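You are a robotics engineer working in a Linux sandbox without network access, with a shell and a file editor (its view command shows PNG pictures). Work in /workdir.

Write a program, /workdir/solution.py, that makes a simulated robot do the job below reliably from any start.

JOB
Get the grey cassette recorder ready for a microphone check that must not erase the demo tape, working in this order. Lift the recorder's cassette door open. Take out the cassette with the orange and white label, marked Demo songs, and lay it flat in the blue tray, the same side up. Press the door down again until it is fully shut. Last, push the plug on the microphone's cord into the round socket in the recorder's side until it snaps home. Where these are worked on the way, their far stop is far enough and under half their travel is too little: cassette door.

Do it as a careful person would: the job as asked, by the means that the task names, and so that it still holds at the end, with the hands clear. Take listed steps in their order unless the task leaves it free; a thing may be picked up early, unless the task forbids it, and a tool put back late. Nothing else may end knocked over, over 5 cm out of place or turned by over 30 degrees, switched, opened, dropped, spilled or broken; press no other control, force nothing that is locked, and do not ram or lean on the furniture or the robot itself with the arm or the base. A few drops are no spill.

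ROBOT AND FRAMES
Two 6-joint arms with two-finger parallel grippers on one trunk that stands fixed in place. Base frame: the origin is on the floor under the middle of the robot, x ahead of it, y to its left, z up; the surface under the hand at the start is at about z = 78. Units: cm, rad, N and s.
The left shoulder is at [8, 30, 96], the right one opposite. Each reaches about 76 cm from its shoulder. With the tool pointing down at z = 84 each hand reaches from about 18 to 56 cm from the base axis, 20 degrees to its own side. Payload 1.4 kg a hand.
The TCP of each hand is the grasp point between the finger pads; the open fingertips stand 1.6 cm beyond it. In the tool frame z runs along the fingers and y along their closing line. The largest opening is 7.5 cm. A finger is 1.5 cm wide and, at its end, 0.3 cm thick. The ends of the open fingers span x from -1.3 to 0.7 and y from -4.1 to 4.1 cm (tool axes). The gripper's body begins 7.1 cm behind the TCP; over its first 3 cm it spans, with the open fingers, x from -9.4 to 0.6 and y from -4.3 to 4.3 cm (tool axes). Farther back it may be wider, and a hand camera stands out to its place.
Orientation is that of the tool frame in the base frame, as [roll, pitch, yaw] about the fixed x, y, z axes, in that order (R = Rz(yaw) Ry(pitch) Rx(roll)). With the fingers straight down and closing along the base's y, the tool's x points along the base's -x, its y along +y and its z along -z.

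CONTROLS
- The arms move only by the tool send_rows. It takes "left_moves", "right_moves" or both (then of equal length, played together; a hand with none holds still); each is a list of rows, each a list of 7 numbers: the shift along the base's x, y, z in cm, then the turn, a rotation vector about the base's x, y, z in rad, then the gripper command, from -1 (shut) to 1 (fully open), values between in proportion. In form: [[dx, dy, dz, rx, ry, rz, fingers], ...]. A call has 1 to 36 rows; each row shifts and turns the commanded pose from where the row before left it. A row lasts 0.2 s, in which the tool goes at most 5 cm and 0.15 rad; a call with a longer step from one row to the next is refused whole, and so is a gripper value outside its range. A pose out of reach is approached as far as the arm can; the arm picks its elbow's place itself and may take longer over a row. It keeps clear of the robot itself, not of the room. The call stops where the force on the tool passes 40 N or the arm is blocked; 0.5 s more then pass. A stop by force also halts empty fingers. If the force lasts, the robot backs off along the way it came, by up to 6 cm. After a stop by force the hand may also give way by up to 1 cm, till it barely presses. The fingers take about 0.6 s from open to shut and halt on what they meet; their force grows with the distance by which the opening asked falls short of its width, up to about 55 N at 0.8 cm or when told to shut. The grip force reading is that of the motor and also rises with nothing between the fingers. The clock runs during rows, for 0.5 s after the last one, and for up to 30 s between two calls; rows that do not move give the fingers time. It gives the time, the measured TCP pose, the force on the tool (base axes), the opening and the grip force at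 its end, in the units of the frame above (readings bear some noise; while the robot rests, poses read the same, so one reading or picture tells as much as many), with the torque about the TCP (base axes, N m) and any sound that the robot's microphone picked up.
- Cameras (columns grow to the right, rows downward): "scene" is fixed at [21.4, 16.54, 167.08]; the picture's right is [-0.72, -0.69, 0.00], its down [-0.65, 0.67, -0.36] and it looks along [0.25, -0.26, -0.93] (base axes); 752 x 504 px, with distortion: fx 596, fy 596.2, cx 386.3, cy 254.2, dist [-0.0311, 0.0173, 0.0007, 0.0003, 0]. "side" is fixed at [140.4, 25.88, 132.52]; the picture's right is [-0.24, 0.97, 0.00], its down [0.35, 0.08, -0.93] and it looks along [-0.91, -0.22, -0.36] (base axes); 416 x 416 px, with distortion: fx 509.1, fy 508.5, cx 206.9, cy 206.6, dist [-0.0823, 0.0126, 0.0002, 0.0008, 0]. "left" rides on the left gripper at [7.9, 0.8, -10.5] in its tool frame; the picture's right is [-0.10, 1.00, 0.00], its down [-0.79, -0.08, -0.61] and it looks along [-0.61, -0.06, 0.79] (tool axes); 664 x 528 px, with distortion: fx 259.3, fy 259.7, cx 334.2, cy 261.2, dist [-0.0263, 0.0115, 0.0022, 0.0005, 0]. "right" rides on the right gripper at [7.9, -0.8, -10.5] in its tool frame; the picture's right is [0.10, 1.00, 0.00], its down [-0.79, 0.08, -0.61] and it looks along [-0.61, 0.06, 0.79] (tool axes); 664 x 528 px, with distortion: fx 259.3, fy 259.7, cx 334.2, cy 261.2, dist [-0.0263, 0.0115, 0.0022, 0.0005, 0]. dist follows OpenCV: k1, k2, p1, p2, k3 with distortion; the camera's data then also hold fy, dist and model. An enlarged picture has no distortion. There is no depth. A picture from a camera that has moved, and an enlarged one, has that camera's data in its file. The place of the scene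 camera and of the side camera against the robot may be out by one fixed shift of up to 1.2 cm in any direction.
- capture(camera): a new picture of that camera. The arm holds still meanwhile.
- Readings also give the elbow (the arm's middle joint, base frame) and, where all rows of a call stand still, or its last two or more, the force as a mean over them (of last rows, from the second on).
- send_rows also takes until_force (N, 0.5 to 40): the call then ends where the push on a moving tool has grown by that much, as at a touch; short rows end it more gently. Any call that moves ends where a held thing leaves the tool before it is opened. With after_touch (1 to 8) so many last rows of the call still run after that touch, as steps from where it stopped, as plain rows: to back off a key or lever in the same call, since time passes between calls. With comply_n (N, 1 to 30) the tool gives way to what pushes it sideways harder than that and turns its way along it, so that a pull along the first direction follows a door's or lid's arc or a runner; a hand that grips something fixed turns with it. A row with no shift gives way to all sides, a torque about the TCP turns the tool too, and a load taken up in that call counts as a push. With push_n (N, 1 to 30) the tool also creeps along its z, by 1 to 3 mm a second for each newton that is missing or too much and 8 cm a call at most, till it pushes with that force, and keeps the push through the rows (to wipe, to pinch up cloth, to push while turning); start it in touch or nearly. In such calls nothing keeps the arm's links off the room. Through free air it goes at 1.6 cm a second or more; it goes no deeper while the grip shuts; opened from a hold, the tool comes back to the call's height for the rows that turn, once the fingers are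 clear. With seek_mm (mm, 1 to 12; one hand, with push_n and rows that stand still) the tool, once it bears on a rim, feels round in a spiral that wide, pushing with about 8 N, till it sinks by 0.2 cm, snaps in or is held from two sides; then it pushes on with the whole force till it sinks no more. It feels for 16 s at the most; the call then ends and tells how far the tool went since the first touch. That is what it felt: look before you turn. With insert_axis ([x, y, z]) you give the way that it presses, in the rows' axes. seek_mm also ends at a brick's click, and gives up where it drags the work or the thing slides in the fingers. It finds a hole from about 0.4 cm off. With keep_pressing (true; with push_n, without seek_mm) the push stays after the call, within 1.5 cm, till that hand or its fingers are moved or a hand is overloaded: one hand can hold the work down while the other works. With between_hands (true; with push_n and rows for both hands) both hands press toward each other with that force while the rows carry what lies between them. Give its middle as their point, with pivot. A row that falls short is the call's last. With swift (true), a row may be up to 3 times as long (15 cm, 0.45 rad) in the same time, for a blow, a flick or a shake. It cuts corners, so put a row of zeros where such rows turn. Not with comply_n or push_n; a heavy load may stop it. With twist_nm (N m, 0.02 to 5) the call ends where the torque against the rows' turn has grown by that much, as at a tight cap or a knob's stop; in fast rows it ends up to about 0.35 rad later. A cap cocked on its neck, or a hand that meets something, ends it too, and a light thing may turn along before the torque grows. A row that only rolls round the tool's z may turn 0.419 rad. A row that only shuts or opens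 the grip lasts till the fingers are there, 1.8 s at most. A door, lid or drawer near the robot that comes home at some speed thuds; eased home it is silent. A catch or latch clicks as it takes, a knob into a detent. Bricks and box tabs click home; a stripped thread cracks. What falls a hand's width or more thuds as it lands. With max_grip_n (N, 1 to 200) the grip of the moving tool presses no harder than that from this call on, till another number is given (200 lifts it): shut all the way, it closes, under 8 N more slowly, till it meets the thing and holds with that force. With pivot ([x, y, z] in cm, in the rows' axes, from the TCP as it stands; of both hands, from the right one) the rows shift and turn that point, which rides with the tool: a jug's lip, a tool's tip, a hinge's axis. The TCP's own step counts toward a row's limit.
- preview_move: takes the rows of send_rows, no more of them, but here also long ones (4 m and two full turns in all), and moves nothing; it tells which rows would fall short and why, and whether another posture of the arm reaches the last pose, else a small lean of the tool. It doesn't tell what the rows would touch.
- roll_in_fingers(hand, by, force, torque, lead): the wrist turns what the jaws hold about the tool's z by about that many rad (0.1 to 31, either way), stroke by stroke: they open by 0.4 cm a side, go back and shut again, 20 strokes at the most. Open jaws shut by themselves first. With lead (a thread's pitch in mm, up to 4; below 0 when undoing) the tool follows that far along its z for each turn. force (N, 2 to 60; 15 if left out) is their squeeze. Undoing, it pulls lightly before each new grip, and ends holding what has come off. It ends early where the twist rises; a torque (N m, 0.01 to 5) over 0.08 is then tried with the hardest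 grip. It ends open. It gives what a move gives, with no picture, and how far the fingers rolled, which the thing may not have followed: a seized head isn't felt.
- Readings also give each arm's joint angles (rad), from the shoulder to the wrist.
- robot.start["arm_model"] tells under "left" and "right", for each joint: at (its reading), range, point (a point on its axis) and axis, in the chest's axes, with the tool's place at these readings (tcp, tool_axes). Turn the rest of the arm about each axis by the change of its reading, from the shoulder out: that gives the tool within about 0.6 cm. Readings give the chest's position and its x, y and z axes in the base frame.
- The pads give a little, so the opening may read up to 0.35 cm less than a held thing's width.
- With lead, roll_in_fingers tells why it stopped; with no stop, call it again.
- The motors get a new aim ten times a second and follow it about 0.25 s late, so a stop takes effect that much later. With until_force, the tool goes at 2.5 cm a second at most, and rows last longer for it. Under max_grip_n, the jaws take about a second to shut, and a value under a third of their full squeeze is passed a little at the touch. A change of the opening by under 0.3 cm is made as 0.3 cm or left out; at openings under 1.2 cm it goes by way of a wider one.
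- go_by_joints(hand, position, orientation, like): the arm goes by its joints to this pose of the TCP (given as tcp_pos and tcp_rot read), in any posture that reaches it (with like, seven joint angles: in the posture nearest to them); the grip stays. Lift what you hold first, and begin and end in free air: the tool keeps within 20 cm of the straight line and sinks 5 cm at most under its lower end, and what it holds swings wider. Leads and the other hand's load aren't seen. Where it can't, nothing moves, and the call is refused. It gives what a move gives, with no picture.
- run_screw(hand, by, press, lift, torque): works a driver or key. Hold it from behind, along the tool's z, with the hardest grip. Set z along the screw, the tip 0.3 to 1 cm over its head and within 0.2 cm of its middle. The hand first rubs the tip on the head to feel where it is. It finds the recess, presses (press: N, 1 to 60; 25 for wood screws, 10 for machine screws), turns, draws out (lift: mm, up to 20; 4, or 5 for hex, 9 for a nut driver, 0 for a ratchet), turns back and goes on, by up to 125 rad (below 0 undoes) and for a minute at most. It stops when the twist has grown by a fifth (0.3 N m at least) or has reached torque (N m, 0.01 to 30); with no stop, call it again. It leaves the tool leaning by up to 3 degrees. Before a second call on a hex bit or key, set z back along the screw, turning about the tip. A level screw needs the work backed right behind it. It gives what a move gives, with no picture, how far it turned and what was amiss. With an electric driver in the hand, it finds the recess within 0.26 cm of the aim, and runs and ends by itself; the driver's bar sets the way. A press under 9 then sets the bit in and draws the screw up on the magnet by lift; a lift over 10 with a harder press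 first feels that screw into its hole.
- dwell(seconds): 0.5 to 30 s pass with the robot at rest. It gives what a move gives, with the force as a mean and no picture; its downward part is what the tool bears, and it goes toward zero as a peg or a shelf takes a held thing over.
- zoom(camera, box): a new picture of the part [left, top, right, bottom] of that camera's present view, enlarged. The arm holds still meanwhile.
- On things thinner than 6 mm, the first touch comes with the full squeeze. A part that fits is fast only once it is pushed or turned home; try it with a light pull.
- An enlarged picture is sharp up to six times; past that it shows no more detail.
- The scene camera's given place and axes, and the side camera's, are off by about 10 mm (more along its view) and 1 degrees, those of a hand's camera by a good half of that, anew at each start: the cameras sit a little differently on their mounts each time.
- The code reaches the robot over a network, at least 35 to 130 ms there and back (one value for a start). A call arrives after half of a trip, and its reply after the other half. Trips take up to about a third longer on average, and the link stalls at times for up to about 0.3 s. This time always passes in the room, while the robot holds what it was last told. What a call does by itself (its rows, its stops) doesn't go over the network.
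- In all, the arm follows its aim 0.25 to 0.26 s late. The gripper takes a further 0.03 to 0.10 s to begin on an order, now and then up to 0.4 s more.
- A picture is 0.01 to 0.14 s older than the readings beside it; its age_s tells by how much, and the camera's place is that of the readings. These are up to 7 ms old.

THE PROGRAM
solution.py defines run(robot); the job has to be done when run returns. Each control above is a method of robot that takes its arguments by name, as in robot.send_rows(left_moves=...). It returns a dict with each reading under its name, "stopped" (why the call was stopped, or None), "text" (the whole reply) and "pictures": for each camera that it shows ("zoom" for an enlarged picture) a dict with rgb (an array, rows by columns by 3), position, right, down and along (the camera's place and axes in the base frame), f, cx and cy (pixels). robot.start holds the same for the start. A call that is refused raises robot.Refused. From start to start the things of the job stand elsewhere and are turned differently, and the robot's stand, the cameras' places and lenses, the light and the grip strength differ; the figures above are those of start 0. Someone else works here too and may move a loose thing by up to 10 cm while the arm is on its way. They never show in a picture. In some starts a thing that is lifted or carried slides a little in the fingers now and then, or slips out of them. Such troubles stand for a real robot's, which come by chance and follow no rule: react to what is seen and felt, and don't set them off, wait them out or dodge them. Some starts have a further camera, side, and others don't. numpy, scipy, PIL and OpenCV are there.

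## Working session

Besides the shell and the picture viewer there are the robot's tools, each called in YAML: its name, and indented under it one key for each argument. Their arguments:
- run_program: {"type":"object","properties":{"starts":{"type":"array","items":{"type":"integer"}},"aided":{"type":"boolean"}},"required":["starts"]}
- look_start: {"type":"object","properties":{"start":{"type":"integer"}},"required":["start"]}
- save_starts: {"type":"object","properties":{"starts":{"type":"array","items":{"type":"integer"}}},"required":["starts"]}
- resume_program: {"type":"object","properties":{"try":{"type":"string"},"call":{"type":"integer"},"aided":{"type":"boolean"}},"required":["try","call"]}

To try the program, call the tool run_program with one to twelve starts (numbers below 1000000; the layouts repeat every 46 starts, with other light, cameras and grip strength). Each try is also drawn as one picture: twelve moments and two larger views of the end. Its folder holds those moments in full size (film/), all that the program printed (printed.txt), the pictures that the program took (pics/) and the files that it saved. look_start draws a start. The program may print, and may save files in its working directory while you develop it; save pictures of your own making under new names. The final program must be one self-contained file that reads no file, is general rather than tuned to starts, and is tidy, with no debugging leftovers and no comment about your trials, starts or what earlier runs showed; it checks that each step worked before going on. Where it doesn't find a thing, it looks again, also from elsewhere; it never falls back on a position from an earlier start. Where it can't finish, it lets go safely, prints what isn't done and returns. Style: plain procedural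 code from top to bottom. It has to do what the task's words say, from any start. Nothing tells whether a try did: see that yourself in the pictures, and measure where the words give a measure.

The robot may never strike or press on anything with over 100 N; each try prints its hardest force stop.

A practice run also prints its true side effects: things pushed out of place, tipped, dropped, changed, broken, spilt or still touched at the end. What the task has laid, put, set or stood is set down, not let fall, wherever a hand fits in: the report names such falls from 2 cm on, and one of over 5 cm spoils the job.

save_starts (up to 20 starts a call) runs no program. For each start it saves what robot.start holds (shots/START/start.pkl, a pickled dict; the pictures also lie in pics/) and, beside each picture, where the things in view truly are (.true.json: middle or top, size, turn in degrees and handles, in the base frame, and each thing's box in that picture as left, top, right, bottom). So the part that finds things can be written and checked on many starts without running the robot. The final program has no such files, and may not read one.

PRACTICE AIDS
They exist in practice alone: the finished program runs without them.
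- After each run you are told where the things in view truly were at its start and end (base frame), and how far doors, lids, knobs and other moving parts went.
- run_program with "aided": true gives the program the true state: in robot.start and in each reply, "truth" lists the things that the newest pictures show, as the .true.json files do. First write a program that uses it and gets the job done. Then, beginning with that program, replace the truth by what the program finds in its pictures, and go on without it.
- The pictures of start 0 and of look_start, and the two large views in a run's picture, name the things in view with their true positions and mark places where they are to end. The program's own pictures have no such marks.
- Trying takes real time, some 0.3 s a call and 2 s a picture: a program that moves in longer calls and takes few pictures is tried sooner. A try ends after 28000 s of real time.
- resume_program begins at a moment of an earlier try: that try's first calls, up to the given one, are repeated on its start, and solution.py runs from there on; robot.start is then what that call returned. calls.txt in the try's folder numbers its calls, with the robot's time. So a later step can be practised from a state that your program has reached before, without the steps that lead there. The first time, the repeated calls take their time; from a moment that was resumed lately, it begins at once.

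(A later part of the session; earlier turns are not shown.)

```bash
cd /workdir; cat p3_look.py p4_job.py
```

```text
# ---------------------------------------------------------------- looking

def hide(view, corners):
    """Mark what lies behind the hull of these points as not free."""
    view.setdefault("hidden", []).append(apply(inv(view["pose"]), corners))
    hull = cv2.convexHull(project(view, corners).astype(np.int32))
    cv2.fillConvexPoly(view["free"], hull, 0)
    cv2.polylines(view["free"], [hull], True, 0, 5)


def hide_hand(view):
    """Hide what the camera's own gripper and its load cover."""
    hand = view["camera"]
    finger = np.array(FINGER + [(0.9, 2.6, -6.5), (-6.0, 0, -6.5), (0.9, 0, -6.5)]) + [0, now[hand + "_width"] / 2, 0]
    body = [(x, y, -6.5) for x in (1.0, -9.4) for y in (-6, 6)] + [(1.0, -6, -14), (1.0, 6, -14)]
    for corners in (finger, finger * [1, -1, 1], body):
        hide(view, apply(hand_pose(hand), corners))


def take_view(robot, camera):
    view = make_view(robot.capture(camera=camera)["pictures"][camera])
    view["camera"] = camera
    if camera in arms:
        view["pose"] = hand_pose(camera) @ arms[camera]["mount"] @ inv(read_pose(camera)) @ view["pose"]
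        hide_hand(view)
    else:
        view["pose"] = things["scene camera"] @ view["pose"]
    return view


def enlarged(robot, view, spot, radius):
    """A sharper view of what lies within radius of the spot."""
    size = np.array(view["free"].shape[::-1])
    half = size / 2 * np.clip(2 * radius * view["f"] / norm(spot - view["pose"][:3, 3]) / size[1], 1 / 6, 0.95)
    middle = np.clip(project(view, spot), half + 1, size - half - 1)
    box = [int(value) for value in np.r_[middle - half, middle + half]]
    close = make_view(robot.zoom(camera=view["camera"], box=box)["pictures"]["zoom"])
    close.update(camera=view["camera"], pose=view["pose"])
    for corners in view.get("hidden", []):
        hide(close, apply(view["pose"], corners))
    return close


def calibrate_camera(robot, hand):
    """Find how the hand's camera sits against its open fingers."""
    for nudge in ((0, 0, 0), (4, 0, 3), (0, -np.sign(SHOULDERS[hand][1]) * 6, 0), (-6, 0, 0)):
        shift(robot, hand, nudge)
        tool = hand_pose(hand)
        view = enlarged(robot, take_view(robot, hand), apply(tool, (0, 0, -1)), 5.0)
        view["free"][3:-3, 3:-3] = 1
        fingers = finger_outline(now[hand + "_width"])
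        seen, support = fit(view, lambda *_: fingers, tool, view["pose"], (0.35, 0.35, 0.65, 0.008, 0.008, 0.008))
        note("fingers", view, seen, support)
        if support > 0.65:
            arms[hand]["mount"] = inv(seen) @ tool @ arms[hand]["mount"]
            return
    raise Unfinished(f"the {hand} camera doesn't make out its fingers")


def levelled(pose, z):
    return frame((pose[0, 3], pose[1, 3], z), (0, 0, yaw_of(pose)))


def recorder_model():
    return RECORDER + DOOR * int(door_is_shut())


def look_out(robot, hand, offset):
    """A view from high above, towards a place at this offset from the recorder."""
    middle = things["recorder"][:3, 3] if "recorder" in things else WORK_AREA
    way = middle[:2] + offset - SHOULDERS[hand][:2]
    spot = SHOULDERS[hand][:2] + way / norm(way) * np.clip(norm(way) - 10, 28, 50)
    reach_out(robot, hand, tool_pose((*spot, DESK + 17), np.arctan2(way[1], way[0]), radians(30)), OPENING)
    return look(robot, hand) if "recorder" in things else take_view(robot, hand)


def lookouts(robot):
    """Views of the desk: from above with the arms aside, then from the hands at several places."""
    go_home(robot)
    yield take_view(robot, "scene")
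    for hand, offset in (("left", (0, -2)), ("right", (-12, -12)), ("right", (0, -26)), ("right", (0, -2)),
                         ("left", (-16, 0)), ("left", (-12, -12))):
        yield look_out(robot, hand, offset)


def survey_recorder(robot):
    """Find the recorder. Seen from above, it also tells the scene camera's true height and tilt."""
    things.pop("recorder", None)
    for view in lookouts(robot):
        pose, support = find_recorder(view)
        if support > 0.25:
            view = enlarged(robot, view, apply(pose, (0, 0, 5)), 16)
            pose, support = fit(view, recorder_model(), pose, pose, (0.6, 0.6, 0.7, 0.012, 0.012, 0.06))
            note("recorder", view, pose, support)
        if support > 0.4:
            things["recorder"] = levelled(pose, DESK)
            if view["camera"] == "scene":
                things["scene camera"] = things["recorder"] @ inv(pose) @ things["scene camera"]
            return
    raise Unfinished("the recorder is nowhere to be seen")


def look(robot, hand, doubt=1.0):
    """A view from the hand's camera, which also tells from the recorder where the hand truly is."""
    view = take_view(robot, hand)
    slack = np.repeat([doubt if arms[hand]["placed"] else 1.7, 0.04 * doubt], 3)
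    seen, support = fit(view, recorder_model(), things["recorder"], frame(hand_pose(hand)[:3, 3]), slack)
    note("look", view, seen, support, gap(hand_pose(hand), things["recorder"] @ inv(seen) @ hand_pose(hand)))
    view["placed"] = support > SURE["recorder"]
    if view["placed"]:
        correct_hand(hand, view, things["recorder"] @ inv(seen))
        arms[hand]["placed"] = True
    return view


def recognise(robot, view, name):
    """Look for a thing in a view, first where it was last seen. Tells whether it is found, and else forgets it."""
    pose, support = things.pop(name, None), 0.0
    loose = 0.0 if name == "plug" else 0.4 if view.get("placed") else 1.0
    slack = np.array([1.0, 1.0, loose, 0.04 * loose, 0.04 * loose, 0.07])
    if pose is not None:
        pose, support = fit(view, MODELS[name], pose, pose, slack, search=1000)
    if support < SURE[name] + 0.1:
        pose, support = max((pose, support), FINDERS[name](view), key=lambda result: result[1])
    if support > 0.25:
        view = enlarged(robot, view, pose[:3, 3], 7.5)
        pose, support = fit(view, MODELS[name], pose, pose, slack * [0.3, 0.3, 1, 1, 1, 0.5], search=400)
    note(name, view, pose, support)
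    if support > SURE[name]:
        things[name] = pose
    return name in things


def locate(robot, name):
    if name not in things and not any(recognise(robot, view, name) for view in lookouts(robot)):
        raise Unfinished(f"the {name} is nowhere to be seen")


def sight(robot, hand, name):
    """From well above a thing, see where it lies now. Tells whether that is about where it was thought to be."""
    expected = things[name]
    if not recognise(robot, look(robot, hand), name):
        return False
    change = gap(expected, things[name])
    return norm(change[:3]) < 2.0 and norm(change[3:]) < 0.2


def home_in(robot, hand, name, view=None):
    """From close by, correct the hand's place against a thing. Tells whether the thing is still there."""
    view = view or take_view(robot, hand)
    slack = (0.35, 0.35, 0, 0, 0, 0.02) if name == "plug" else (0.35, 0.35, 0.3, 0.012, 0.012, 0.02)
    seen, support = fit(view, MODELS[name], things[name], things[name], slack, search=1000)
    note(name + " near", view, seen, support, gap(seen, things[name]))
    if support < SURE[name] - 0.05:
        return False
    correct_hand(hand, view, things[name] @ inv(seen))
    return True


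def free_spots(view):
    """Places on the bare desk that take the cassette and the fingers, each with its room to spare."""
    grid = np.stack(np.meshgrid(np.arange(25, 75, 0.25), np.arange(-35, 35, 0.25), DESK, indexing="ij"), -1)[:, :, 0]
    image = sample(view["image"], project(view, grid)) + 8
    grey = image.mean(2)
    warmth = cv2.GaussianBlur((image[..., 0] - image[..., 2]) / grey, (0, 0), 1)
    wood = warmth > 0.45 * np.median(warmth[warmth > 0.25])
    wood &= grey > 0.45 * cv2.morphologyEx(grey, cv2.MORPH_CLOSE, np.ones((9, 9)))
    fits = cv2.erode(wood.astype(np.uint8), np.ones((41, 33)), borderValue=0)
    room = cv2.distanceTransform(fits, cv2.DIST_L2, 3)[::2, ::2] / 4
    return grid[::2, ::2][room > 0], room[room > 0]


# ---------------------------------------------------------------- the cassette

def holds(hand, cassette, backs, leans=(0.0,)):
    """The ways in which a hand can hold the cassette by its long sides at this pose, back from
    its middle: each with its awkwardness, the fingers' tilt, back, and the tool's pose on the cassette."""
    found = []
    for end, back, lean, tilt in product((0, np.pi), backs, leans, radians(np.arange(15, 66, 5))):
        grip = frame(rotvec=(0, 0, end)) @ frame((0, 0, 3.2 * abs(lean)), (lean, 0, 0))
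        grip = grip @ tool_pose((-back, 0, -0.3), 0, tilt)
        knob = apply(inv(cassette @ grip) @ things["recorder"], KNOB)
        spare = margin(hand, cassette @ grip)
        if spare > 0.8 and (abs(abs(knob[1]) - 3.7) > 1.5 or np.hypot(knob[0], knob[2] - 1) > 2.2):
            found.append((tilt + 0.05 * back + 3 * abs(lean) + 0.15 * max(4 - spare, 0), tilt, back, grip))
    return found


def release_hold(options, tilt):
    """The best hold for setting down a cassette that was gripped at tilt, with its awkwardness.
    The two tilts may differ, as the cassette pivots in the fingers when it lands."""
    return min(((cost + 1.5 * abs(other - tilt), grip) for cost, other, _, grip in options
                if -0.45 < other - tilt < 0.2), key=lambda option: option[0], default=(np.inf, None))


def plan_pick(source, target):
    """The easiest pick from which the cassette can be set down at the target: awkwardness, hand and hold."""
    best = np.inf, None, None
    for hand, back in product(arms, (2.0, 3.3)):
        picks = holds(hand, source, [back])
        releases = holds(hand, target, [back], LEANS) if picks else []
        for cost, tilt, _, grip in picks:
            best = min(best, (cost + release_hold(releases, tilt)[0], hand, grip), key=lambda plan: plan[0])
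    return best


def holding(hand, width):
    return abs(now[hand + "_width"] - width) < 0.35


def hover_pose(hand, pose):
    """Far enough above a pose for the camera to see the recorder well."""
    return above(hand, pose, max(DESK + 10 - apply(pose, TIP)[2], 7))


def pick_cassette(robot, hand, grip, widest=6.65):
    """Close the fingers on the cassette. Tells whether they hold it."""
    reach_out(robot, hand, hover_pose(hand, things["cassette"] @ grip), OPENING)
    if not sight(robot, hand, "cassette") or lies_in_well() and door_is_shut():
        return False
    pose = things["cassette"] @ grip
    if margin(hand, pose) < 0:
        return False
    move(robot, hand, raised(pose, 2.5), 0.4)
    if home_in(robot, hand, "cassette") and glide(robot, hand, pose, DOWN) < 0.35:
        set_grip(robot, hand, 0, 25)
        note("gripped")
        if 5.95 < now[hand + "_width"] < widest:
            return True
        set_grip(robot, hand, OPENING)
    del things["cassette"]
    rise(robot, hand, 5)
    return False


def check_hold(view, hand, grip):
    """The tool's pose on the held cassette as the view shows it; the cassette is then hidden in that view."""
    pose = hand_pose(hand) @ inv(grip)
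    pivot = pose @ frame(grip[:3, 3])
    seen, support = fit(view, CASSETTE, pose, pivot, (0.4, 0.08, 0.15, 0.015, 0.1, 0.015), search=1000)
    note("cassette held", view, seen, support, gap(np.eye(4), inv(pose) @ seen))
    pose = seen if support > 0.5 else pose
    hide(view, apply(pose, list(product((-5.1, 5.1), (-3.3, 3.3), (-0.5, 0.5)))))
    return inv(pose) @ hand_pose(hand)


def landing(hand, grip, target):
    """The tool's pose to set the cassette, held so, down at the target, or None."""
    back = -apply(grip, TIP)[0] * np.sign(grip[0, 2])
    release = release_hold(holds(hand, target, [back], LEANS), np.arccos(-grip[2, 2]))[1]
    return None if release is None else target @ release


def set_down(robot, hand, pose, width):
    """Lower what the hand holds until it rests near the pose, and let go. Keeps hold if it lands too high."""
    landed = glide(robot, hand, raised(pose, -0.4), DOWN) < 1.0
    if landed:
        set_grip(robot, hand, width)
    rise(robot, hand, 3)
    return landed


def in_tray():
    """The pose of a cassette that lies in the middle of the tray."""
    return things["tray"] @ frame((0, 0, 0.7))


def carry_cassette(robot, target, to_tray):
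    """One attempt to bring the cassette to the target pose. If it can't go there, it is put back."""
    _, hand, grip = plan_pick(things["cassette"], target)
    note("plan", None, None, None, hand, None if grip is None else np.degrees(np.arccos(-grip[2, 2])))
    if hand is None:
        return turn_cassette(robot)
    if not pick_cassette(robot, hand, grip):
        return
    source, start = things.pop("cassette"), hand_pose(hand)
    rise(robot, hand, 3)
    height = 8.5 if crosses_recorder(source, target) else 5.0
    pose = landing(hand, grip, target)
    for _ in range(3):
        if pose is None or not holding(hand, 6.3):
            break
        travel(robot, hand, above(hand, pose, 6), height)
        if not holding(hand, 6.3):
            break
        view = take_view(robot, hand)
        grip = check_hold(view, hand, grip)
        if to_tray:
            if not recognise(robot, view, "tray"):
                break
            moved, target = norm(gap(target, in_tray())[:2]) > 3, in_tray()
            pose = landing(hand, grip, target)
            if moved or pose is None:
                continue
        move(robot, hand, raised(pose, 3.2), 0.4, pace=1.5)
        if not holding(hand, 6.3):
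            break
        view = take_view(robot, hand)
        grip = check_hold(view, hand, grip)
        pose = landing(hand, grip, target)
        if pose is not None and (not to_tray or home_in(robot, hand, "tray", view)) and set_down(robot, hand, pose, 6.9):
            things["cassette"] = target
            break
    if arms[hand]["grip"] < 0 and holding(hand, 6.3):
        travel(robot, hand, raised(start, 2.5), height)
        glide(robot, hand, raised(start, -0.4), DOWN)
        set_grip(robot, hand, OPENING)
    elif "cassette" in things:
        move(robot, hand, hover_pose(hand, pose))
        view = look(robot, hand)
        for name in ("cassette", "tray")[:1 + to_tray]:
            recognise(robot, view, name)


def crosses_recorder(source, target):
    """Whether the straight way between two poses comes near the recorder."""
    way = apply(inv(things["recorder"]), np.linspace(source[:3, 3], target[:3, 3], 20))
    return ((np.abs(way[:, 0]) < 12.5) & (np.abs(way[:, 1]) < 17)).any()


def turn_cassette(robot):
    """Where no hand can line up with the cassette, grip it askew and turn it on the spot."""
    start, best = things["cassette"], (0.5, None)
    for hand, end, skew, tilt in product(arms, (0, np.pi), np.arange(-0.28, 0.29, 0.07), radians([35, 45, 55, 60, 65])):
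        grip = frame(rotvec=(0, 0, end)) @ frame((-2.5, 0, 0), (0, 0, skew)) @ tool_pose((0.5, 0, -0.3), 0, tilt)
        turned = start @ frame(rotvec=(0, 0, 0.55 * np.sign(skew)))
        spare = min(margin(hand, start @ grip), margin(hand, turned @ grip), 2.5)
        if abs(skew) > 0.03 and spare > 0.5:
            best = max(best, (spare + 2 - 7 * abs(skew), (hand, grip, skew)), key=lambda plan: plan[0])
    if best[1] is None:
        raise Unfinished("the cassette lies out of reach")
    hand, grip, skew = best[1]
    note("turn", None, None, None, hand, skew, np.degrees(np.arccos(-grip[2, 2])), best[0])
    if pick_cassette(robot, hand, grip, widest=7.25):
        start, held = things.pop("cassette"), hand_pose(hand)
        for share in (0.33, 0.67, 1.0):
            turn = start @ frame((0, 0, 0.3), (0, 0, 0.55 * share * np.sign(skew))) @ inv(start)
            move(robot, hand, turn @ held, 0.5, pace=1.0)
        glide(robot, hand, raised(turn @ held, -0.3), DOWN)
        set_grip(robot, hand, OPENING)
        rise(robot, hand, 6)


def lies_in_well():
    x, y, z = apply(inv(things["recorder"]), things["cassette"][:3, 3])
    return abs(x) < 2 and abs(y + 2) < 2 and z < 5.8


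def lies_on_recorder():
    return things["cassette"][2, 3] > DESK + 3.5 and not lies_in_well()


def lies_in_tray():
    pose = inv(in_tray()) @ things["cassette"]
    note("in tray", None, None, None, gap(np.eye(4), pose))
    corners = apply(pose, list(product((-5, 5), (-3.2, 3.2), [0])))
    return (np.abs(corners) < (6.7, 4.4, 0.7)).all()


def parking_place(robot):
    go_home(robot)
    spots, room = free_spots(take_view(robot, "scene"))
    worth = np.minimum(room, 2.5) - 0.1 * norm(spots - things["recorder"][:3, 3] + [12, 6, 0], axis=1)
    for spot in spots[np.argsort(-worth)]:
        place = frame(spot + [0, 0, 0.45])
        if all(release_hold(holds(hand, place, [2.0]), radians(60))[0] < np.inf for hand in arms):
            return place
    raise Unfinished("there is no free place on the desk for the cassette")


def clear_door(robot):
    place = parking_place(robot)
    locate(robot, "cassette")
    if lies_on_recorder():
        carry_cassette(robot, place, to_tray=False)
    return "cassette" in things and not lies_on_recorder()


def stow_cassette(robot):
    locate(robot, "tray")
    locate(robot, "cassette")
    if not lies_in_tray():
        carry_cassette(robot, in_tray(), to_tray=True)
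    return "cassette" in things and "tray" in things and lies_in_tray()


# ---------------------------------------------------------------- the door

def lever_pose(angle, spot, width):
    """The right hand, rolled so that its lower finger lies flat, with that finger's corner at a spot of the door."""
    tilt = np.interp(angle, radians([8, 45]), radians([56, 75]))
    return tool_pose(apply(door_pose(angle), spot), yaw_of(things["recorder"]) + radians(26), tilt, radians(70),
                     np.add(TIP, (0, -width / 2, 0)))


def measure_door(robot, hand):
    """Take the door's angle from the hand's camera and, with the hand away, from above."""
    views = [look(robot, hand, 0.6)]
    go_home(robot)
    views.append(enlarged(robot, take_view(robot, "scene"), apply(things["recorder"], (0, -2, 8)), 12))
    things["door"] = find_door_angle(views)
    for view in views: note("door", view, door_pose(things["door"]))


def lift_tab(robot):
    """Slip a fingertip under the door's tab from the side, and lift the door ajar. Tells whether it got there."""
    beside, under = lever_pose(0, (-3.0, -6.85, 5.38), 3.0), lever_pose(0, (-1.3, -6.55, 5.42), 3.0)
    move(robot, "right", raised(beside, 1.5), 0.3)
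    look(robot, "right", 0.3)
    move(robot, "right", raised(beside, 1.2), 0.3)
    way = gap(beside, under)[:3] / norm(gap(beside, under)[:3])
    if glide(robot, "right", beside, DOWN) > 0.25 or glide(robot, "right", under, way) > 0.7:
        move(robot, "right", raised(beside, 0.2), 0.5)
        rise(robot, "right", 5)
        return False
    for angle in radians([5, 10, 17, 25, 35]):
        move(robot, "right", lever_pose(angle, (-1.0, -6.55, 5.55), 3.0), 0.35, pace=1.0)
    move(robot, "right", lever_pose(radians(30), (-2.5, -9.0, 5.5), 3.0), pace=1.0)
    things["door"] = radians(35)
    return True


def open_door(robot):
    """Lift the door by its tab; then reach under it with shut fingers and swing it up to its stop."""
    sweep = [(20, -8.5), (20, -4.6), (35, -4.6), (50, -4.6), (65, -4.6), (78, -4.6), (90, -4.6), (99, -4.6)]
    sweep = [lever_pose(radians(angle), (-1.5, y, 5.55), 0.3) for angle, y in sweep]
    reach_out(robot, "right", above("right", lever_pose(0, (-3.0, -6.85, 5.38), 3.0), 6), 3.0)
    if not look(robot, "right")["placed"]:
        return False
    if min(reach_margin("right", frame(-arms["right"]["shift"]) @ pose) for pose in sweep) < -0.5:
        raise Unfinished("the door is out of reach")
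    if things["door"] > radians(32) or lift_tab(robot):
        set_grip(robot, "right", 0.3)
        for pose in sweep:
            if not move(robot, "right", pose, 0.5, pace=1.0) and now["stopped"]:
                break
            note("sweep", None, None, None, gap(hand_pose("right"), pose))
        things["door"] = radians(99)
        shift(robot, "right", things["recorder"][:3, :3] @ (0, -4, 0), pace=1.0)
        shift(robot, "right", things["recorder"][:3, :3] @ (-6, -2, 1))
    measure_door(robot, "right")
    return things["door"] > radians(88)


def shut_door(robot):
    """Sweep the door down with the shut fingers of the left hand, and press it home."""
    spot, heading = np.array([-3.5, -4.2, 6.0]), yaw_of(things["recorder"]) - radians(35)
    for tilt in radians([45, 50, 55, 60, 65]):
        pushing = lambda angle: tool_pose(apply(door_pose(angle), spot), heading, tilt)
        if min(reach_margin("left", pushing(angle)) for angle in (0, 0.5, 1.0)) > 3:
            break
    behind = frame((0, 2, 0)) @ pushing(radians(100))
    reach_out(robot, "left", frame((-5, 3, 3)) @ behind, 0.3)
    if not look(robot, "left")["placed"]:
        return False
    move(robot, "left", behind)
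    for angle in radians([90, 70, 50, 30, 14]):
        move(robot, "left", pushing(angle), 0.6, pace=1.0)
    things["door"] = 0.0
    glide(robot, "left", raised(pushing(0), -1.0), DOWN, push=1.5)
    shift(robot, "left", 1.5 * UP)
    arms["left"]["grip"] = 1.0
    move(robot, "left", above("left", pushing(0), 8))
    measure_door(robot, "left")
    return door_is_shut()


# ---------------------------------------------------------------- the plug

def socket_pose(grip, depth):
    """The left tool's pose with the pin's tip this deep in the socket, rolled about the pin towards the shoulder."""
    return things["recorder"] @ frame(SOCKET) @ frame((depth - 4.3, 0, 0), (-0.6, 0, 0)) @ grip


def pick_plug(robot, grip):
    """Take the plug by its barrel and lift it. Tells whether the left hand holds it."""
    if margin("left", things["plug"] @ grip) < 0:
        raise Unfinished("the plug is out of reach")
    reach_out(robot, "left", hover_pose("left", things["plug"] @ grip), OPENING)
    if not sight(robot, "left", "plug"):
        return False
    pose = things["plug"] @ grip
    arms["left"]["grip"] = 0.0
    move(robot, "left", raised(pose, 2.5), 0.4)
    view = enlarged(robot, take_view(robot, "left"), apply(things["plug"], (1, 0, 0)), 4.5)
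    if home_in(robot, "left", "plug", view) and glide(robot, "left", pose, DOWN) < 0.3:
        set_grip(robot, "left", 0)
    rise(robot, "left", 2.5)
    return holding("left", 1.05)


def hold_recorder(robot):
    """Press the recorder on the desk by its shut door with the right hand, drawing it a little
    against the plug's way. Returns the lead of that hand's command, or None if it doesn't hold."""
    poses = [things["recorder"] @ tool_pose((x, -4.3, 6.0), radians(50), tilt, radians(20))
             for x, tilt in product((0.5, -2, -4), radians([50, 57, 64]))]
    pose = max(poses, key=lambda option: min(margin("right", option), 2.5))
    arms["right"].update(out=True, grip=1.0)
    travel(robot, "right", above("right", pose, 7))
    if not look(robot, "right")["placed"]:
        return None
    arms["right"]["grip"] = -1.0
    move(robot, "right", raised(pose, 1.5), 0.5)
    left, lead = creep(robot, "right", raised(pose, -2.0), DOWN, push=5.1, force=15)
    outward = -things["recorder"][:3, 0]
    if 0.7 < left < 2.7:
        lead += creep(robot, "right", frame(0.3 * outward) @ hand_pose("right"), outward, push=2)[1]
        note("pressing", None, None, None, gap(hand_pose("right"), pose), lead)
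        return lead
    ease_off(robot, "right", lead)
    return None


def aim_pin(robot, grip):
    """Before the socket, see where the hole and the pin truly are. Returns the tool's pose on the plug, or None."""
    move(robot, "left", socket_pose(grip, -2.2) @ frame((0, 0.3, 0)), 0.25, pace=1.5)   # the hole shows between the fingers
    hole = things["recorder"] @ frame(SOCKET)
    view = enlarged(robot, take_view(robot, "left"), hole[:3, 3], 3.0)
    seen, support = fit(view, socket_outline, things["recorder"], hole, (0.1, 0.35, 0.35, 0.02, 0, 0), search=1000)
    note("socket", view, seen, support, gap(hole, seen @ frame(SOCKET)))
    if support < 0.3:
        return None
    correct_hand("left", view, things["recorder"] @ inv(seen))
    plug = hand_pose("left") @ inv(grip)
    seen, support = fit(view, pin_outline, plug, plug, (0.15, 0.05, 0.1, 0, 0.08, 0.03), search=1000)
    note("pin", view, seen, support, gap(np.eye(4), inv(plug) @ seen))
    return inv(seen) @ hand_pose("left") if support > 0.25 else grip


def push_plug_home(robot, grip):
    """Tells whether the plug snapped in; if not, it is drawn out again."""
    inward, home = things["recorder"][:3, 0], False
    if glide(robot, "left", socket_pose(grip, 1.2), inward, push=1.2) < 0.5:
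        _, lead = creep(robot, "left", socket_pose(grip, 4.7), inward, push=7.5)
        home = snapped()
        ease_off(robot, "left", lead)
    if not home:
        glide(robot, "left", socket_pose(grip, -1.5), -inward, push=4)
    return home


def plug_in(robot):
    locate(robot, "plug")
    grip, home = tool_pose((-0.3, 0, -0.42), 0, radians(35)), False
    if pick_plug(robot, grip):
        move(robot, "left", raised(socket_pose(grip, -3), 5))
        lead = hold_recorder(robot)
        for _ in range(2):
            if home or lead is None or not holding("left", 1.05):
                break
            move(robot, "left", raised(socket_pose(grip, -3), 5))
            look(robot, "left", 0.6)
            aimed = aim_pin(robot, grip)
            home = aimed is not None and push_plug_home(robot, aimed)
        if lead is not None:
            ease_off(robot, "right", lead)
        rise(robot, "right", 6)
        go_home(robot, ["right"])
        if not home and holding("left", 1.05):
            move(robot, "left", raised(things["plug"] @ grip, 2.0), 0.4, pace=1.5)
            glide(robot, "left", things["plug"] @ grip, DOWN)
    things.pop("plug", None)
    if arms["left"]["grip"] < 0.5:
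        set_grip(robot, "left", 4.0)
        rise(robot, "left", 7)
    return home and is_plugged_in(robot)


def is_plugged_in(robot):
    """Whether the barrel's rear end shows where it does when the plug is home."""
    set_grip(robot, "left", OPENING)
    home = things["recorder"] @ frame(SOCKET) @ frame((-1.8, 0, 0))
    view = enlarged(robot, look(robot, "left", 0.6), home[:3, 3], 4.5)
    seen, support = fit(view, lambda view, pose: rod_outline(view, PLUG_REAR, pose), home, home,
                        (0.5, 0.15, 0.1, 0, 0.02, 0.03), search=400)
    note("plug home", view, seen, support, gap(home, seen))
    return support > 0.2 and (inv(home) @ seen)[0, 3] > -0.6


# ---------------------------------------------------------------- the job

def take_bearings(robot):
    """Let each hand see the recorder, which ties its readings to the other cameras."""
    for hand in arms:
        for offset in ((0, -2), (-6, 3)):
            if not arms[hand]["placed"]:
                look_out(robot, hand, offset)
    return all(arm["placed"] for arm in arms.values())


def let_go(robot):
    """Set down whatever a hand still holds, and take the hands away."""
    for hand in arms:
        if arms[hand]["grip"] == -1 and now[hand + "_width"] > 0.7:
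            glide(robot, hand, raised(hand_pose(hand), DESK - apply(hand_pose(hand), TIP)[2]), DOWN)
            set_grip(robot, hand, now[hand + "_width"] + 1)
            rise(robot, hand, 6)
    go_home(robot)


def run(robot):
    steps = [(take_bearings, 3, "find the recorder"), (clear_door, 8, "clear the door"), (open_door, 5, "open the door"),
             (stow_cassette, 8, "lay the cassette in the tray"), (shut_door, 5, "shut the door"),
             (plug_in, 5, "plug the microphone in")]
    now.update(robot.start)
    things.clear()
    things.update({"scene camera": np.eye(4), "door": 0.0})
    for hand in SHOULDERS:
        arms[hand] = {"shift": np.zeros(3), "turn": np.eye(3), "mount": np.eye(4), "grip": 1.0,
                      "out": False, "placed": False}
    try:
        for hand in arms:
            calibrate_camera(robot, hand)
        survey_recorder(robot)
        while steps:
            step, attempts, _ = steps[0]
            for _ in range(min(attempts, 4)):
                note("STEP " + steps[0][2])
                if step(robot):
                    break
                survey_recorder(robot)
            else:
                raise Unfinished(f"{attempts} attempts failed")
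            del steps[0]
    except (Unfinished, robot.Refused) as trouble:
        print(f"Stopped: {trouble}. Not done: " + ", ".join(name for *_, name in steps) + ".")
    let_go(robot)
```

```bash
cd /workdir; cat p1_vision.py
```

```text
# ---------------------------------------------------------------- poses

def frame(position=(0, 0, 0), rotvec=(0, 0, 0)):
    """A 4x4 pose from a position and a rotation vector."""
    pose = np.eye(4)
    pose[:3, :3] = Rotation.from_rotvec(rotvec).as_matrix()
    pose[:3, 3] = position
    return pose


def apply(pose, points):
    return np.asarray(points, float) @ pose[:3, :3].T + pose[:3, 3]


def yaw_of(pose):
    return np.arctan2(pose[1, 0], pose[0, 0])


def wrap(angle, period=2 * np.pi):
    return (angle + period / 2) % period - period / 2


def varied(pose, pivot, twists):
    """The pose moved by each twist (shift, then turn), given in the frame pivot."""
    moves = np.tile(np.eye(4), (len(twists), 1, 1))
    moves[:, :3, :3] = Rotation.from_rotvec(twists[:, 3:]).as_matrix()
    moves[:, :3, 3] = twists[:, :3]
    return pivot @ moves @ inv(pivot) @ pose


# ---------------------------------------------------------------- fitting models to pictures

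def make_view(picture):
    """An undistorted picture with its camera's pose."""
    f, centre = picture["f"], np.array([picture["cx"], picture["cy"]])
    image = np.ascontiguousarray(picture["rgb"])
    if picture.get("dist") is not None:
        lens = np.array([[f, 0, centre[0]], [0, picture.get("fy", f), centre[1]], [0, 0, 1]])
        square = lens.copy()
        square[1, 1] = f
        image = cv2.undistort(image, lens, np.array(picture["dist"], float), None, square)
    pose = np.eye(4)
    axes = np.column_stack([picture["right"], picture["down"], picture["along"]])
    pose[:3, :3] = Rotation.from_matrix(axes).as_matrix()
    pose[:3, 3] = picture["position"]
    free = np.zeros(image.shape[:2], np.uint8)
    free[3:-3, 3:-3] = 1
    return {"image": image.astype(np.float32), "f": f, "centre": centre, "pose": pose, "free": free}


def project(view, points):
    local = (points - view["pose"][:3, 3]) @ view["pose"][:3, :3]
    return view["centre"] + view["f"] * local[..., :2] / np.maximum(local[..., 2:], 0.5)


def on_level(view, pixels, z):
    """Where the rays through these pixels meet the height z."""
    rays = np.c_[(pixels - view["centre"]) / view["f"], np.ones(len(pixels))] @ view["pose"][:3, :3].T
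    eye = view["pose"][:3, 3]
    return eye + rays * (z - eye[2]) / np.minimum(rays[:, 2:], -1e-6)


def sample(image, pixels):
    pixels = np.asarray(pixels, np.float32)
    return cv2.remap(image, pixels[..., 0], pixels[..., 1], cv2.INTER_LINEAR)


def outline(view, parts, pose, spacing=5.0):
    """Points on the visible outlines of a model's parts, in the model's frame:
    their places, directions along the outline and the tints expected inside."""
    eye = apply(inv(pose), view["pose"][:3, 3])
    points, tangents, tints, owners = [], [], [], []
    for index, (middle, half, radius, tint) in enumerate(parts):
        if tint is None:
            continue
        middle, half = np.array(middle, float), np.array(half, float)
        for axis in range(3):
            a, b = (axis + 1) % 3, (axis + 2) % 3
            for sign_a, sign_b in ((1, 1), (1, -1), (-1, 1), (-1, -1)):
                sees_a = sign_a * (eye[a] - middle[a]) > half[a]
                sees_b = sign_b * (eye[b] - middle[b]) > half[b]
                if sees_a == sees_b or half[axis] == 0:
                    continue
                side = np.zeros(3)
                side[[a, b]] = sign_a, sign_b
                along, centre = np.eye(3)[axis], middle + side * half
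                outward = np.cross(along, centre - eye)
                length = 2 * half[axis] * view["f"] * norm(outward) / norm(centre - eye) ** 2
                count = int(min(length / spacing + 0.5, 60))
                if outward @ side < 0:
                    along, outward = -along, -outward
                steps = ((np.arange(count) + 0.5) / max(count, 1) * 2 - 1) * half[axis]
                points.append(centre + radius * outward / norm(outward) + steps[:, None] * along)
                tangents += [along] * count
                tints += [tint] * count
                owners += [index] * count
    if not owners:
        return np.zeros((0, 3)), np.zeros((0, 3)), np.zeros((0, 3))
    points, owners = np.vstack(points), np.array(owners)
    middles = np.array([part[0] for part in parts], float)
    halves = np.array([np.add(part[1], 0.8 * part[2]) for part in parts])
    rays = (eye - points)[:, None] + 1e-9
    first = (middles - halves - points[:, None]) / rays
    second = (middles + halves - points[:, None]) / rays
    enter = np.maximum(np.minimum(first, second).max(2), 0)
    leave = np.minimum(np.maximum(first, second).min(2), 1)
    hidden = (leave - enter) * norm(rays, axis=2) > 0.25
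    hidden[np.arange(len(points)), owners] = False
    shown = ~hidden.any(1)
    return points[shown], np.array(tangents)[shown], np.array(tints, float)[shown]


def rod_outline(view, rods, pose):
    """The outline of rods that lie along the model's x axis, in the form that outline gives."""
    eye = apply(inv(pose), view["pose"][:3, 3])
    axis = np.array([1.0, 0, 0])
    toward = np.array([0, eye[1], eye[2]]) / norm(eye[1:])
    aside = np.cross(axis, toward)
    points, outwards, tangents, tints = [], [], [], []
    for start, end, radius, tint, ends in rods:
        for side in (aside, -aside):
            for x in np.arange(start + 0.15, end - 0.1, 0.15):
                points.append(x * axis + radius * side)
                outwards.append(side)
                tangents.append(axis)
        for sign in ends:
            x = end if sign > 0 else start
            rim = -toward if sign * (eye[0] - x) > 0 else toward
            for angle in (-0.9, -0.7, 0.7, 0.9) if radius > 0.5 else (-0.6, -0.3, 0, 0.3, 0.6):
                points.append(x * axis + radius * (np.cos(angle) * rim + np.sin(angle) * aside))
                outwards.append(sign * axis)
                tangents.append(np.cos(angle) * aside - np.sin(angle) * rim)
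        tints += [tint] * (len(points) - len(tints))
    points, tangents = np.array(points), np.array(tangents)
    flip = np.sign((np.cross(tangents, points - eye) * outwards).sum(1))
    return points, tangents * flip[:, None], np.array(tints)


def plug_outline(view, pose):
    return rod_outline(view, PLUG, pose)


def pin_outline(view, pose):
    return rod_outline(view, PIN, pose)


def socket_outline(*_):
    """The dark hole and the bright six-sided nut around it, in the recorder's frame."""
    angles = radians(np.arange(5, 360, 10))
    flats = angles - wrap(angles, np.pi / 3)
    radii = np.r_[np.full(36, 0.3), 0.52 / np.cos(angles - flats)]
    angles, facing = np.r_[angles, angles], np.r_[angles, flats]
    points = SOCKET + radii[:, None] * np.c_[np.zeros(72), np.cos(angles), np.sin(angles)]
    return points, np.c_[np.zeros(72), -np.sin(facing), np.cos(facing)], np.repeat([DARK, LIGHT], 36, axis=0)


def finger_outline(width):
    """The outline of both fingers at this opening, in the tool frame."""
    points, tangents = [], []
    for side in (1, -1):
        line = (np.array(FINGER) + [0, width / 2, 0]) * [1, side, 1]
        for a, b, count in zip(line[:-1], line[1:], FINGER_POINTS):
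            points += list(a + (b - a) * (np.arange(count)[:, None] + 0.5) / count)
            tangents += [side * (b - a) / norm(b - a)] * count
    return np.array(points), np.array(tangents), np.tile(DARK, (len(points), 1))


def edge_pixels(view, edges, poses):
    """Pixels and outward unit normals of outline points under one pose or many."""
    points, tangents, _ = edges
    turn = np.swapaxes(poses[..., :3, :3], -1, -2)
    world = points @ turn + poses[..., None, :3, 3]
    pixels = project(view, world)
    along = project(view, world + 0.01 * tangents @ turn) - pixels
    along /= norm(along, axis=-1, keepdims=True) + 1e-12
    return pixels, np.stack([along[..., 1], -along[..., 0]], -1)


def rate_poses(view, edges, poses, blur):
    """How well the picture's edges, blurred, agree with the outline under each pose."""
    key = ("slopes", blur)
    if key not in view:
        soft = cv2.GaussianBlur(view["image"], (0, 0), blur)
        scale = blur * view["free"][..., None] / (soft.mean(2, keepdims=True) + 15)
        view[key] = [np.gradient(soft, axis=axis).astype(np.float32) * scale.astype(np.float32) for axis in (1, 0)]
    tints = edges[2]
    pixels, normals = edge_pixels(view, edges, poses)
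    across = [(sample(slope, pixels) * tints).sum(-1) for slope in view[key]]
    inward = -(across[0] * normals[..., 0] + across[1] * normals[..., 1])
    sideways = np.abs(across[0] * normals[..., 1] - across[1] * normals[..., 0])
    return np.tanh((inward - sideways).clip(0) / 0.12).mean(-1)


def match_edges(view, edges, pose, reach):
    """For each outline point, the offset to the best edge along its normal, and that edge's strength."""
    tints = edges[2]
    pixels, normals = edge_pixels(view, edges, pose)
    if "linear" not in view:
        view["linear"] = cv2.GaussianBlur(view["image"] ** 2, (0, 0), 0.7)
    offsets = np.arange(-reach - 2, reach + 2.1, 0.5)
    line = pixels[:, None] + offsets[:, None] * normals[:, None]
    along = normals[:, None, ::-1] * [1.5, -1.5]
    light = sum(sample(view["linear"], line + k * along) for k in (-1, 0, 1)) / 3
    profile = (light * tints[:, None]).sum(-1)
    slope = profile[:, :-4] - profile[:, 4:]
    level = np.sqrt(light[:, :-4].mean(-1) + light[:, 4:].mean(-1))
    inner = (slope / (level + 20) ** 2)[:, 1:-1]
    offsets = offsets[2:-2]
    peaks = (slope[:, 1:-1] >= slope[:, :-2]) & (slope[:, 1:-1] > slope[:, 2:]) & (np.abs(offsets[1:-1]) <= reach)
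    merit = peaks * np.tanh(inner / 0.3) * np.exp(-0.5 * (offsets[1:-1] / reach) ** 2)
    best, row = merit.argmax(1) + 1, np.arange(len(pixels))
    before, peak, after = slope[row, best - 1], slope[row, best], slope[row, best + 1]
    offset = offsets[best] + 0.25 * (after - before) / np.maximum(2 * peak - before - after, 1e-6)
    free = sample(view["free"], pixels[None])[0] > 0
    strength = np.where(merit.max(1) > 0.03, np.tanh(inner[row, best - 1] / 0.1), 0) * free
    return np.where(strength > 0, offset, 0), strength, free


def outline_slopes(view, edges, pose, pivot, twist):
    """How far each outline point moves across the outline per unit of each twist."""
    steps = np.vstack([np.zeros(6), 1e-4 * np.eye(6)])
    pixels, normals = edge_pixels(view, edges, varied(pose, pivot, twist + steps))
    return ((pixels[1:] - pixels[0]) * normals[0]).sum(-1).T / 1e-4


def refine(view, shape, pose, pivot, slack, twist, reaches=(6, 4, 3, 2, 2, 2)):
    """Pull the outline onto the picture's edges. Returns the twist, the summed
    support of the outline's points and their number in view."""
    slack = np.asarray(slack, float)
    support, count = 0.0, 0
    for reach in reaches:
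        here = varied(pose, pivot, twist[None])[0]
        edges = shape(view, here)
        if len(edges[0]) < 6:
            return twist, 0.0, 0
        offset, strength, free = match_edges(view, edges, here, reach)
        jacobian = outline_slopes(view, edges, pose, pivot, twist) * slack
        current = twist / np.where(slack > 0, slack, np.inf)
        change = np.zeros(6)
        for _ in range(4):
            rest = offset - jacobian @ change
            weight = strength / (1 + (rest / (0.35 * reach)) ** 2) / 4
            change = np.linalg.solve((jacobian.T * weight) @ jacobian + np.eye(6),
                                     (jacobian.T * weight) @ offset - current)
        twist = twist + change * slack
        support, count = (strength * np.exp(-0.5 * rest ** 2)).sum(), free.sum()
    return twist, support, count


def distinct(points, spacing, count):
    """The indices of the first points that keep this spacing from one another."""
    left, chosen = np.ones(len(points), bool), []
    while left.any() and len(chosen) < count:
        chosen.append(left.argmax())
        left &= norm(points - points[chosen[-1]], axis=1) > spacing
    return chosen


def fit(view, model, pose, pivot, slack, search=3000):
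    """The pose of a model near a guess. slack is the guess's spread in the six twists
    about pivot. Returns the pose and the share of its outline that was found."""
    slack = np.asarray(slack, float)
    shape = model if callable(model) else lambda view, at: outline(view, model, at)
    starts = [np.zeros(6)]
    edges = shape(view, pose)
    random = np.random.default_rng(0)
    near = np.abs(edge_pixels(view, edges, pose)[0] - np.array(view["free"].shape[::-1]) / 2).max(1) < 400
    some = random.permutation(np.flatnonzero(near))[:200]
    if search and len(some) > 6:
        edges = [column[some] for column in edges]
        slopes = outline_slopes(view, edges, pose, pivot, np.zeros(6)) * slack
        stiffness = slopes.T @ slopes / len(slopes)
        measure = np.linalg.cholesky(stiffness + 1e-6 * np.eye(6))
        twists = 1.2 * random.normal(size=(4 * search, 6))
        coarse = [blur for blur in (12, 8, 6, 4) if blur < max(np.sqrt(np.trace(stiffness)) / 5, 5)]
        for blur, count in [(blur, 40) for blur in coarse] + [(3, 30), (3, 20), (2, 15), (2, 10), (1.5, 8)]:
            rating = np.concatenate([rate_poses(view, edges, varied(pose, pivot, batch * slack), blur)
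                                     for batch in np.array_split(twists, len(twists) // 400 + 1)])
            twists = twists[np.argsort(0.001 * (twists ** 2).sum(1) - rating)]
            best = twists[distinct(twists @ measure, 0.9 * blur, count)]
            spread = inv(stiffness / (0.55 * blur) ** 2 + 2 * np.eye(6))
            noise = random.multivariate_normal(np.zeros(6), spread, search) * random.uniform(0.3, 1.2, (search, 1))
            twists = np.vstack([best, best[np.arange(search) % len(best)] + noise])
        starts += list(best * slack)
    results = [refine(view, shape, pose, pivot, slack, start) for start in starts]
    twist, support, count = max(results, key=lambda r: r[1] / (r[2] + 30) - 0.002 * norm(r[0] / (slack + 1e-9)) ** 2)
    return varied(pose, pivot, twist[None])[0], support / (count + 10)


def blobs(view, mask, z, smallest, largest):
    """Middles, at height z, of the mask's patches whose area (cm2) is in range, largest first."""
    _, _, stats, middles = cv2.connectedComponentsWithStats(mask.astype(np.uint8))
    spots = on_level(view, middles[1:], z)
    areas = stats[1:, cv2.CC_STAT_AREA] * (norm(spots - view["pose"][:3, 3], axis=1) / view["f"]) ** 2
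    return [spots[i] for i in np.argsort(-areas) if smallest < areas[i] < largest]


def best_fit(view, model, spots, anchor, spread):
    """The best level pose of a model, turned any way, whose anchor point lies near one of the spots."""
    best = None, 0.0
    for spot in spots:
        pose, _ = fit(view, model, frame(spot - anchor), frame(spot), (spread, spread, 0, 0, 0, 3.0), search=2000)
        found = fit(view, model, pose, pose, (0.5, 0.5, 0.5, 0.01, 0.01, 0.05), search=200)
        best = max(best, found, key=lambda result: result[1])
        if best[1] > 0.62:
            break
    return best


def colours(view):
    """Red, green and blue, each relative to the picture's brightness around it."""
    soft = cv2.GaussianBlur(view["image"], (0, 0), 1.0) + 8
    return np.moveaxis(soft / soft.mean(2, keepdims=True), 2, 0)


def find_recorder(view):
    red, green, blue = colours(view)
    keys = blobs(view, (red - green > 0.4) & (green - blue < 0.35 * (red - green)), DESK + 5.6, 0.8, 12)
    return best_fit(view, RECORDER + DOOR, keys[:8], np.array([-5.1, -10.54, 5.6]), 0.4)


def door_pose(angle):
    """The pose of the door's model when it stands open by angle."""
    return things["recorder"] @ frame(HINGE, (-angle, 0, 0)) @ frame(-np.array(HINGE))


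def door_is_shut():
    return things["door"] < radians(2.5)


def find_door_angle(views):
    angles = radians(np.arange(0, 103))
    support = np.zeros(len(angles))
    for view in views:
        for index, angle in enumerate(angles):
            edges = outline(view, DOOR, door_pose(angle))
            offset, strength, free = match_edges(view, edges, door_pose(angle), 4)
            support[index] += (strength * np.exp(-0.5 * (offset / 2) ** 2)).sum() / (free.sum() + 30)
    note("angle", None, None, support.max(), int(support.argmax()), (support[::8] * 100).astype(int))
    return angles[support.argmax()]


def surface_height(spots):
    """The height of what a thing would rest on at these spots."""
    x, y, _ = apply(inv(things["recorder"]), spots).T
    on_door = door_is_shut() & (abs(x) < 6) & (-7.2 < y) & (y < 2.6)
    return DESK + 5.0 * ((abs(x) < 7.5) & (abs(y) < 12.5)) + on_door


def find_cassette(view):
    """The label has an orange band with a dark window in it, and a white strip beside it."""
    red, green, _ = colours(view)
    layers = np.dstack([red - green, np.log(cv2.GaussianBlur(view["image"].mean(2), (0, 0), 1.0) + 10)])
    spots = WORK_AREA + np.mgrid[-28:35:0.4, -38:38:0.4, 0:1].reshape(3, -1).T
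    spots[:, 2] = surface_height(spots) + 0.45
    band = [(x, y, 0.45) for x in (-3.2, 3.2) for y in (-0.5, 0.85)]
    marks = np.array(band + [(x, 2.1, 0.45) for x in (-3.5, -2, 2, 3.5)] + [(-0.9, 0.2, 0.45), (0.9, 0.2, 0.45)])
    turns, ratings = [frame(rotvec=(0, 0, yaw)) for yaw in radians(np.arange(0, 360, 8))], []
    for turn in turns:
        redness, light = sample(layers, project(view, spots[:, None] + apply(turn, marks))).T
        orange = np.sort(redness[:4], 0)[:2].mean(0) - np.maximum(redness[4:8].max(0), redness[8:].mean(0))
        ratings.append(np.minimum(2 * orange, light[4:8].min(0) - light[8:].max(0)))
    order = np.argsort(-np.max(ratings, 0))[:400]
    guesses = [frame(spots[i]) @ turns[np.argmax(ratings, 0)[i]] for i in order[distinct(spots[order], 2.0, 4)]]
    fits = [fit(view, CASSETTE, pose, pose, (0.5, 0.4, 0.4, 0.02, 0.02, 0.1), search=400) for pose in guesses]
    return max(fits, key=lambda result: result[1])


def find_tray(view):
    red, _, blue = colours(view)
    size = max(3, int(view["f"] / 60) | 1)
    spots = []
    for blueness in (0.15, 0.0):
        mask = cv2.morphologyEx((blue - red > blueness).astype(np.uint8), cv2.MORPH_OPEN, np.ones((size, size)))
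        spots += blobs(view, mask, DESK + 1, 20, 160)[:4]
    return best_fit(view, TRAY, spots, np.array([0, 0, 1.0]), 1.5)


def find_plug(view):
    """The plug is a dark barrel with wood on both sides and a bright grey pin at one end."""
    grey = view["image"].mean(2)
    red, _, blue = colours(view)
    scale = view["f"] / max(1.1 * (view["pose"][2, 3] - DESK), 20)
    disc = lambda size: cv2.getStructuringElement(cv2.MORPH_ELLIPSE, (int(size * scale) | 1,) * 2)
    dark = np.log((cv2.morphologyEx(grey, cv2.MORPH_CLOSE, disc(2.5)) + 10) / (cv2.dilate(grey, disc(0.5)) + 10))
    dark = cv2.GaussianBlur(dark.clip(0), (0, 0), 0.8 * scale)
    peaks = (dark == cv2.dilate(dark, disc(1.0))) & (dark > 0.1) & (view["free"] > 0)
    spots = on_level(view, np.argwhere(peaks)[:, ::-1], DESK + 0.6)
    turns = np.array([frame(rotvec=(0, 0, yaw)) @ frame((x, y, 0)) for yaw in np.arange(0, 6.28, 0.06)
                      for x in (-0.4, 0.1, 0.6) for y in (-0.2, 0, 0.2)])
    lines = [((-1.3, 0), (1.3, 0)), ((2.4, 0), (3.7, 0)), ((-1.5, 1.3), (3.5, 1.1)), ((-1.5, -1.3), (3.5, -1.1))]
    points = np.c_[np.vstack([np.linspace(*line, 8) for line in lines]), np.zeros(32)]
    points = points @ np.swapaxes(turns[:, :3, :3], 1, 2) + turns[:, None, :3, 3]
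    layers, guesses = np.dstack([np.log(grey + 10), red - blue]), []
    for spot in spots[norm(spots - WORK_AREA, axis=1) < 40]:
        values = sample(layers, project(view, spot + points)).reshape(-1, 4, 8, 2).mean(2)
        light, warmth = values[..., 0], values[..., 1]
        rating = np.minimum(light[:, 1:].min(1) - light[:, 0], 2 * (warmth[:, 2:].min(1) - warmth[:, :2].max(1)))
        guesses.append((rating.max(), frame(spot) @ turns[rating.argmax()]))
    guesses = sorted((guess for guess in guesses if guess[0] > 0.1), key=lambda guess: -guess[0])[:3]
    fits = [fit(view, plug_outline, pose, pose, (0.4, 0.2, 0, 0, 0, 0.08), search=200) for _, pose in guesses]
    return max(fits, key=lambda result: result[1], default=(None, 0.0))


MODELS = {"cassette": CASSETTE, "tray": TRAY, "plug": plug_outline}
FINDERS = {"cassette": find_cassette, "tray": find_tray, "plug": find_plug}
```

```bash
cd /workdir; python3 lg.py 020_start5 15:42 | cut -c1-220; cat runs/020_start5/printed.txt | tail
```

```text
15 t46.1 gripped    
16 t52.1 cassette held left [47.18  3.19 84.4 ] y179.9 0.73 [-0.05  0.04  0.05] [ 0.1  0.3 -0.1]  
17 t55.0 cassette held left [48.35  2.38 81.74] y-179.8 0.71 [-0.01 -0.01 -0.04] [ 0.1 -0.1  0. ]  
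18 t72.1 creep  [-0.22  0.05 -0.03] [ 0.2  0.7 -0. ] [-1.17  0.57 -1.34] [1.2 3.2 0.3]  
19 t77.8 look left [62.72  9.95 77.23] y0.2 0.62 [0.97 0.19 0.31] [ 0.3 -1.2  0.4]  
20 t77.8 cassette left [49.26  3.18 78.48] y176.5 0.76  
21 t77.8 STEP open the door    
22 t88.6 look right [64.2  10.49 78.19] y1.2 0.64 [-0.4   0.06 -0.1 ] [-0.6  0.  -0.6]  
23 t91.0 look right [64.   10.31 78.07] y0.6 0.60 [-0.09  0.07 -0.05] [-0.2  0.1  0. ]  
24 t97.1 creep  [0.09 0.09 0.02] [ 0.  -0.2  0.1] [0.24 0.13 0.14] [-0.1 -0.3  0.3]  
25 t101.6 creep  [ 0.99  0.26 -0.07] [ 0.3 -1.7 -0.8] [ 0.96  0.25 -0.37] [ 0.4 -2.7 -1.1]  
26 t108.3 look right [63.83 10.23 77.96] y0.6 0.62 [0.02 0.1  0.01] [ 0.1 -0.2  0. ]  
27 t114.1 angle  1.37 0 [136  86  83  67  59  73  53  42  37  39  38  43  39]  
28 t114.1 door right [63.89 10.36 78.  ] y0.6  
29 t114.1 door scene [63.89 10.36 78.  ] y0.6  
30 t114.1 recorder scene [63.86 10.35 78.04] y0.6 0.72  
31 t114.1 STEP open the door    
32 t124.1 look right [63.99 10.42 77.95] y0.4 0.64 [-0.03 -0.17  0.03] [0.3 0.3 0.2]  
33 t126.5 look right [63.84 10.49 78.14] y0.7 0.60 [ 0.01 -0.06 -0.09] [-0.4  0.  -0.2]  
34 t131.7 creep  [ 0.1  -0.13 -0.04] [-0.2 -0.2  0.1] [ 0.17 -0.15  0.24] [-0.2 -0.6  0.1]  
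35 t136.3 creep  [ 1.11  0.19 -0.01] [ 0.6 -1.5 -0.8] [ 1.12  0.16 -0.04] [ 0.9 -2.7 -1.1]  
36 t142.4 look right [63.82 10.14 77.95] y0.7 0.61 [-0.01  0.2   0.02] [ 0.1 -0.2 -0.1]  
37 t148.1 angle  1.35 0 [135  88  86  66  58  72  53  41  40  37  40  41  36]  
38 t148.1 door right [63.86 10.35 78.  ] y0.6  
39 t148.1 door scene [63.86 10.35 78.  ] y0.6  
40 t148.1 recorder scene [63.86 10.35 78.  ] y0.6 0.72  
41 t148.1 STEP open the door    
```

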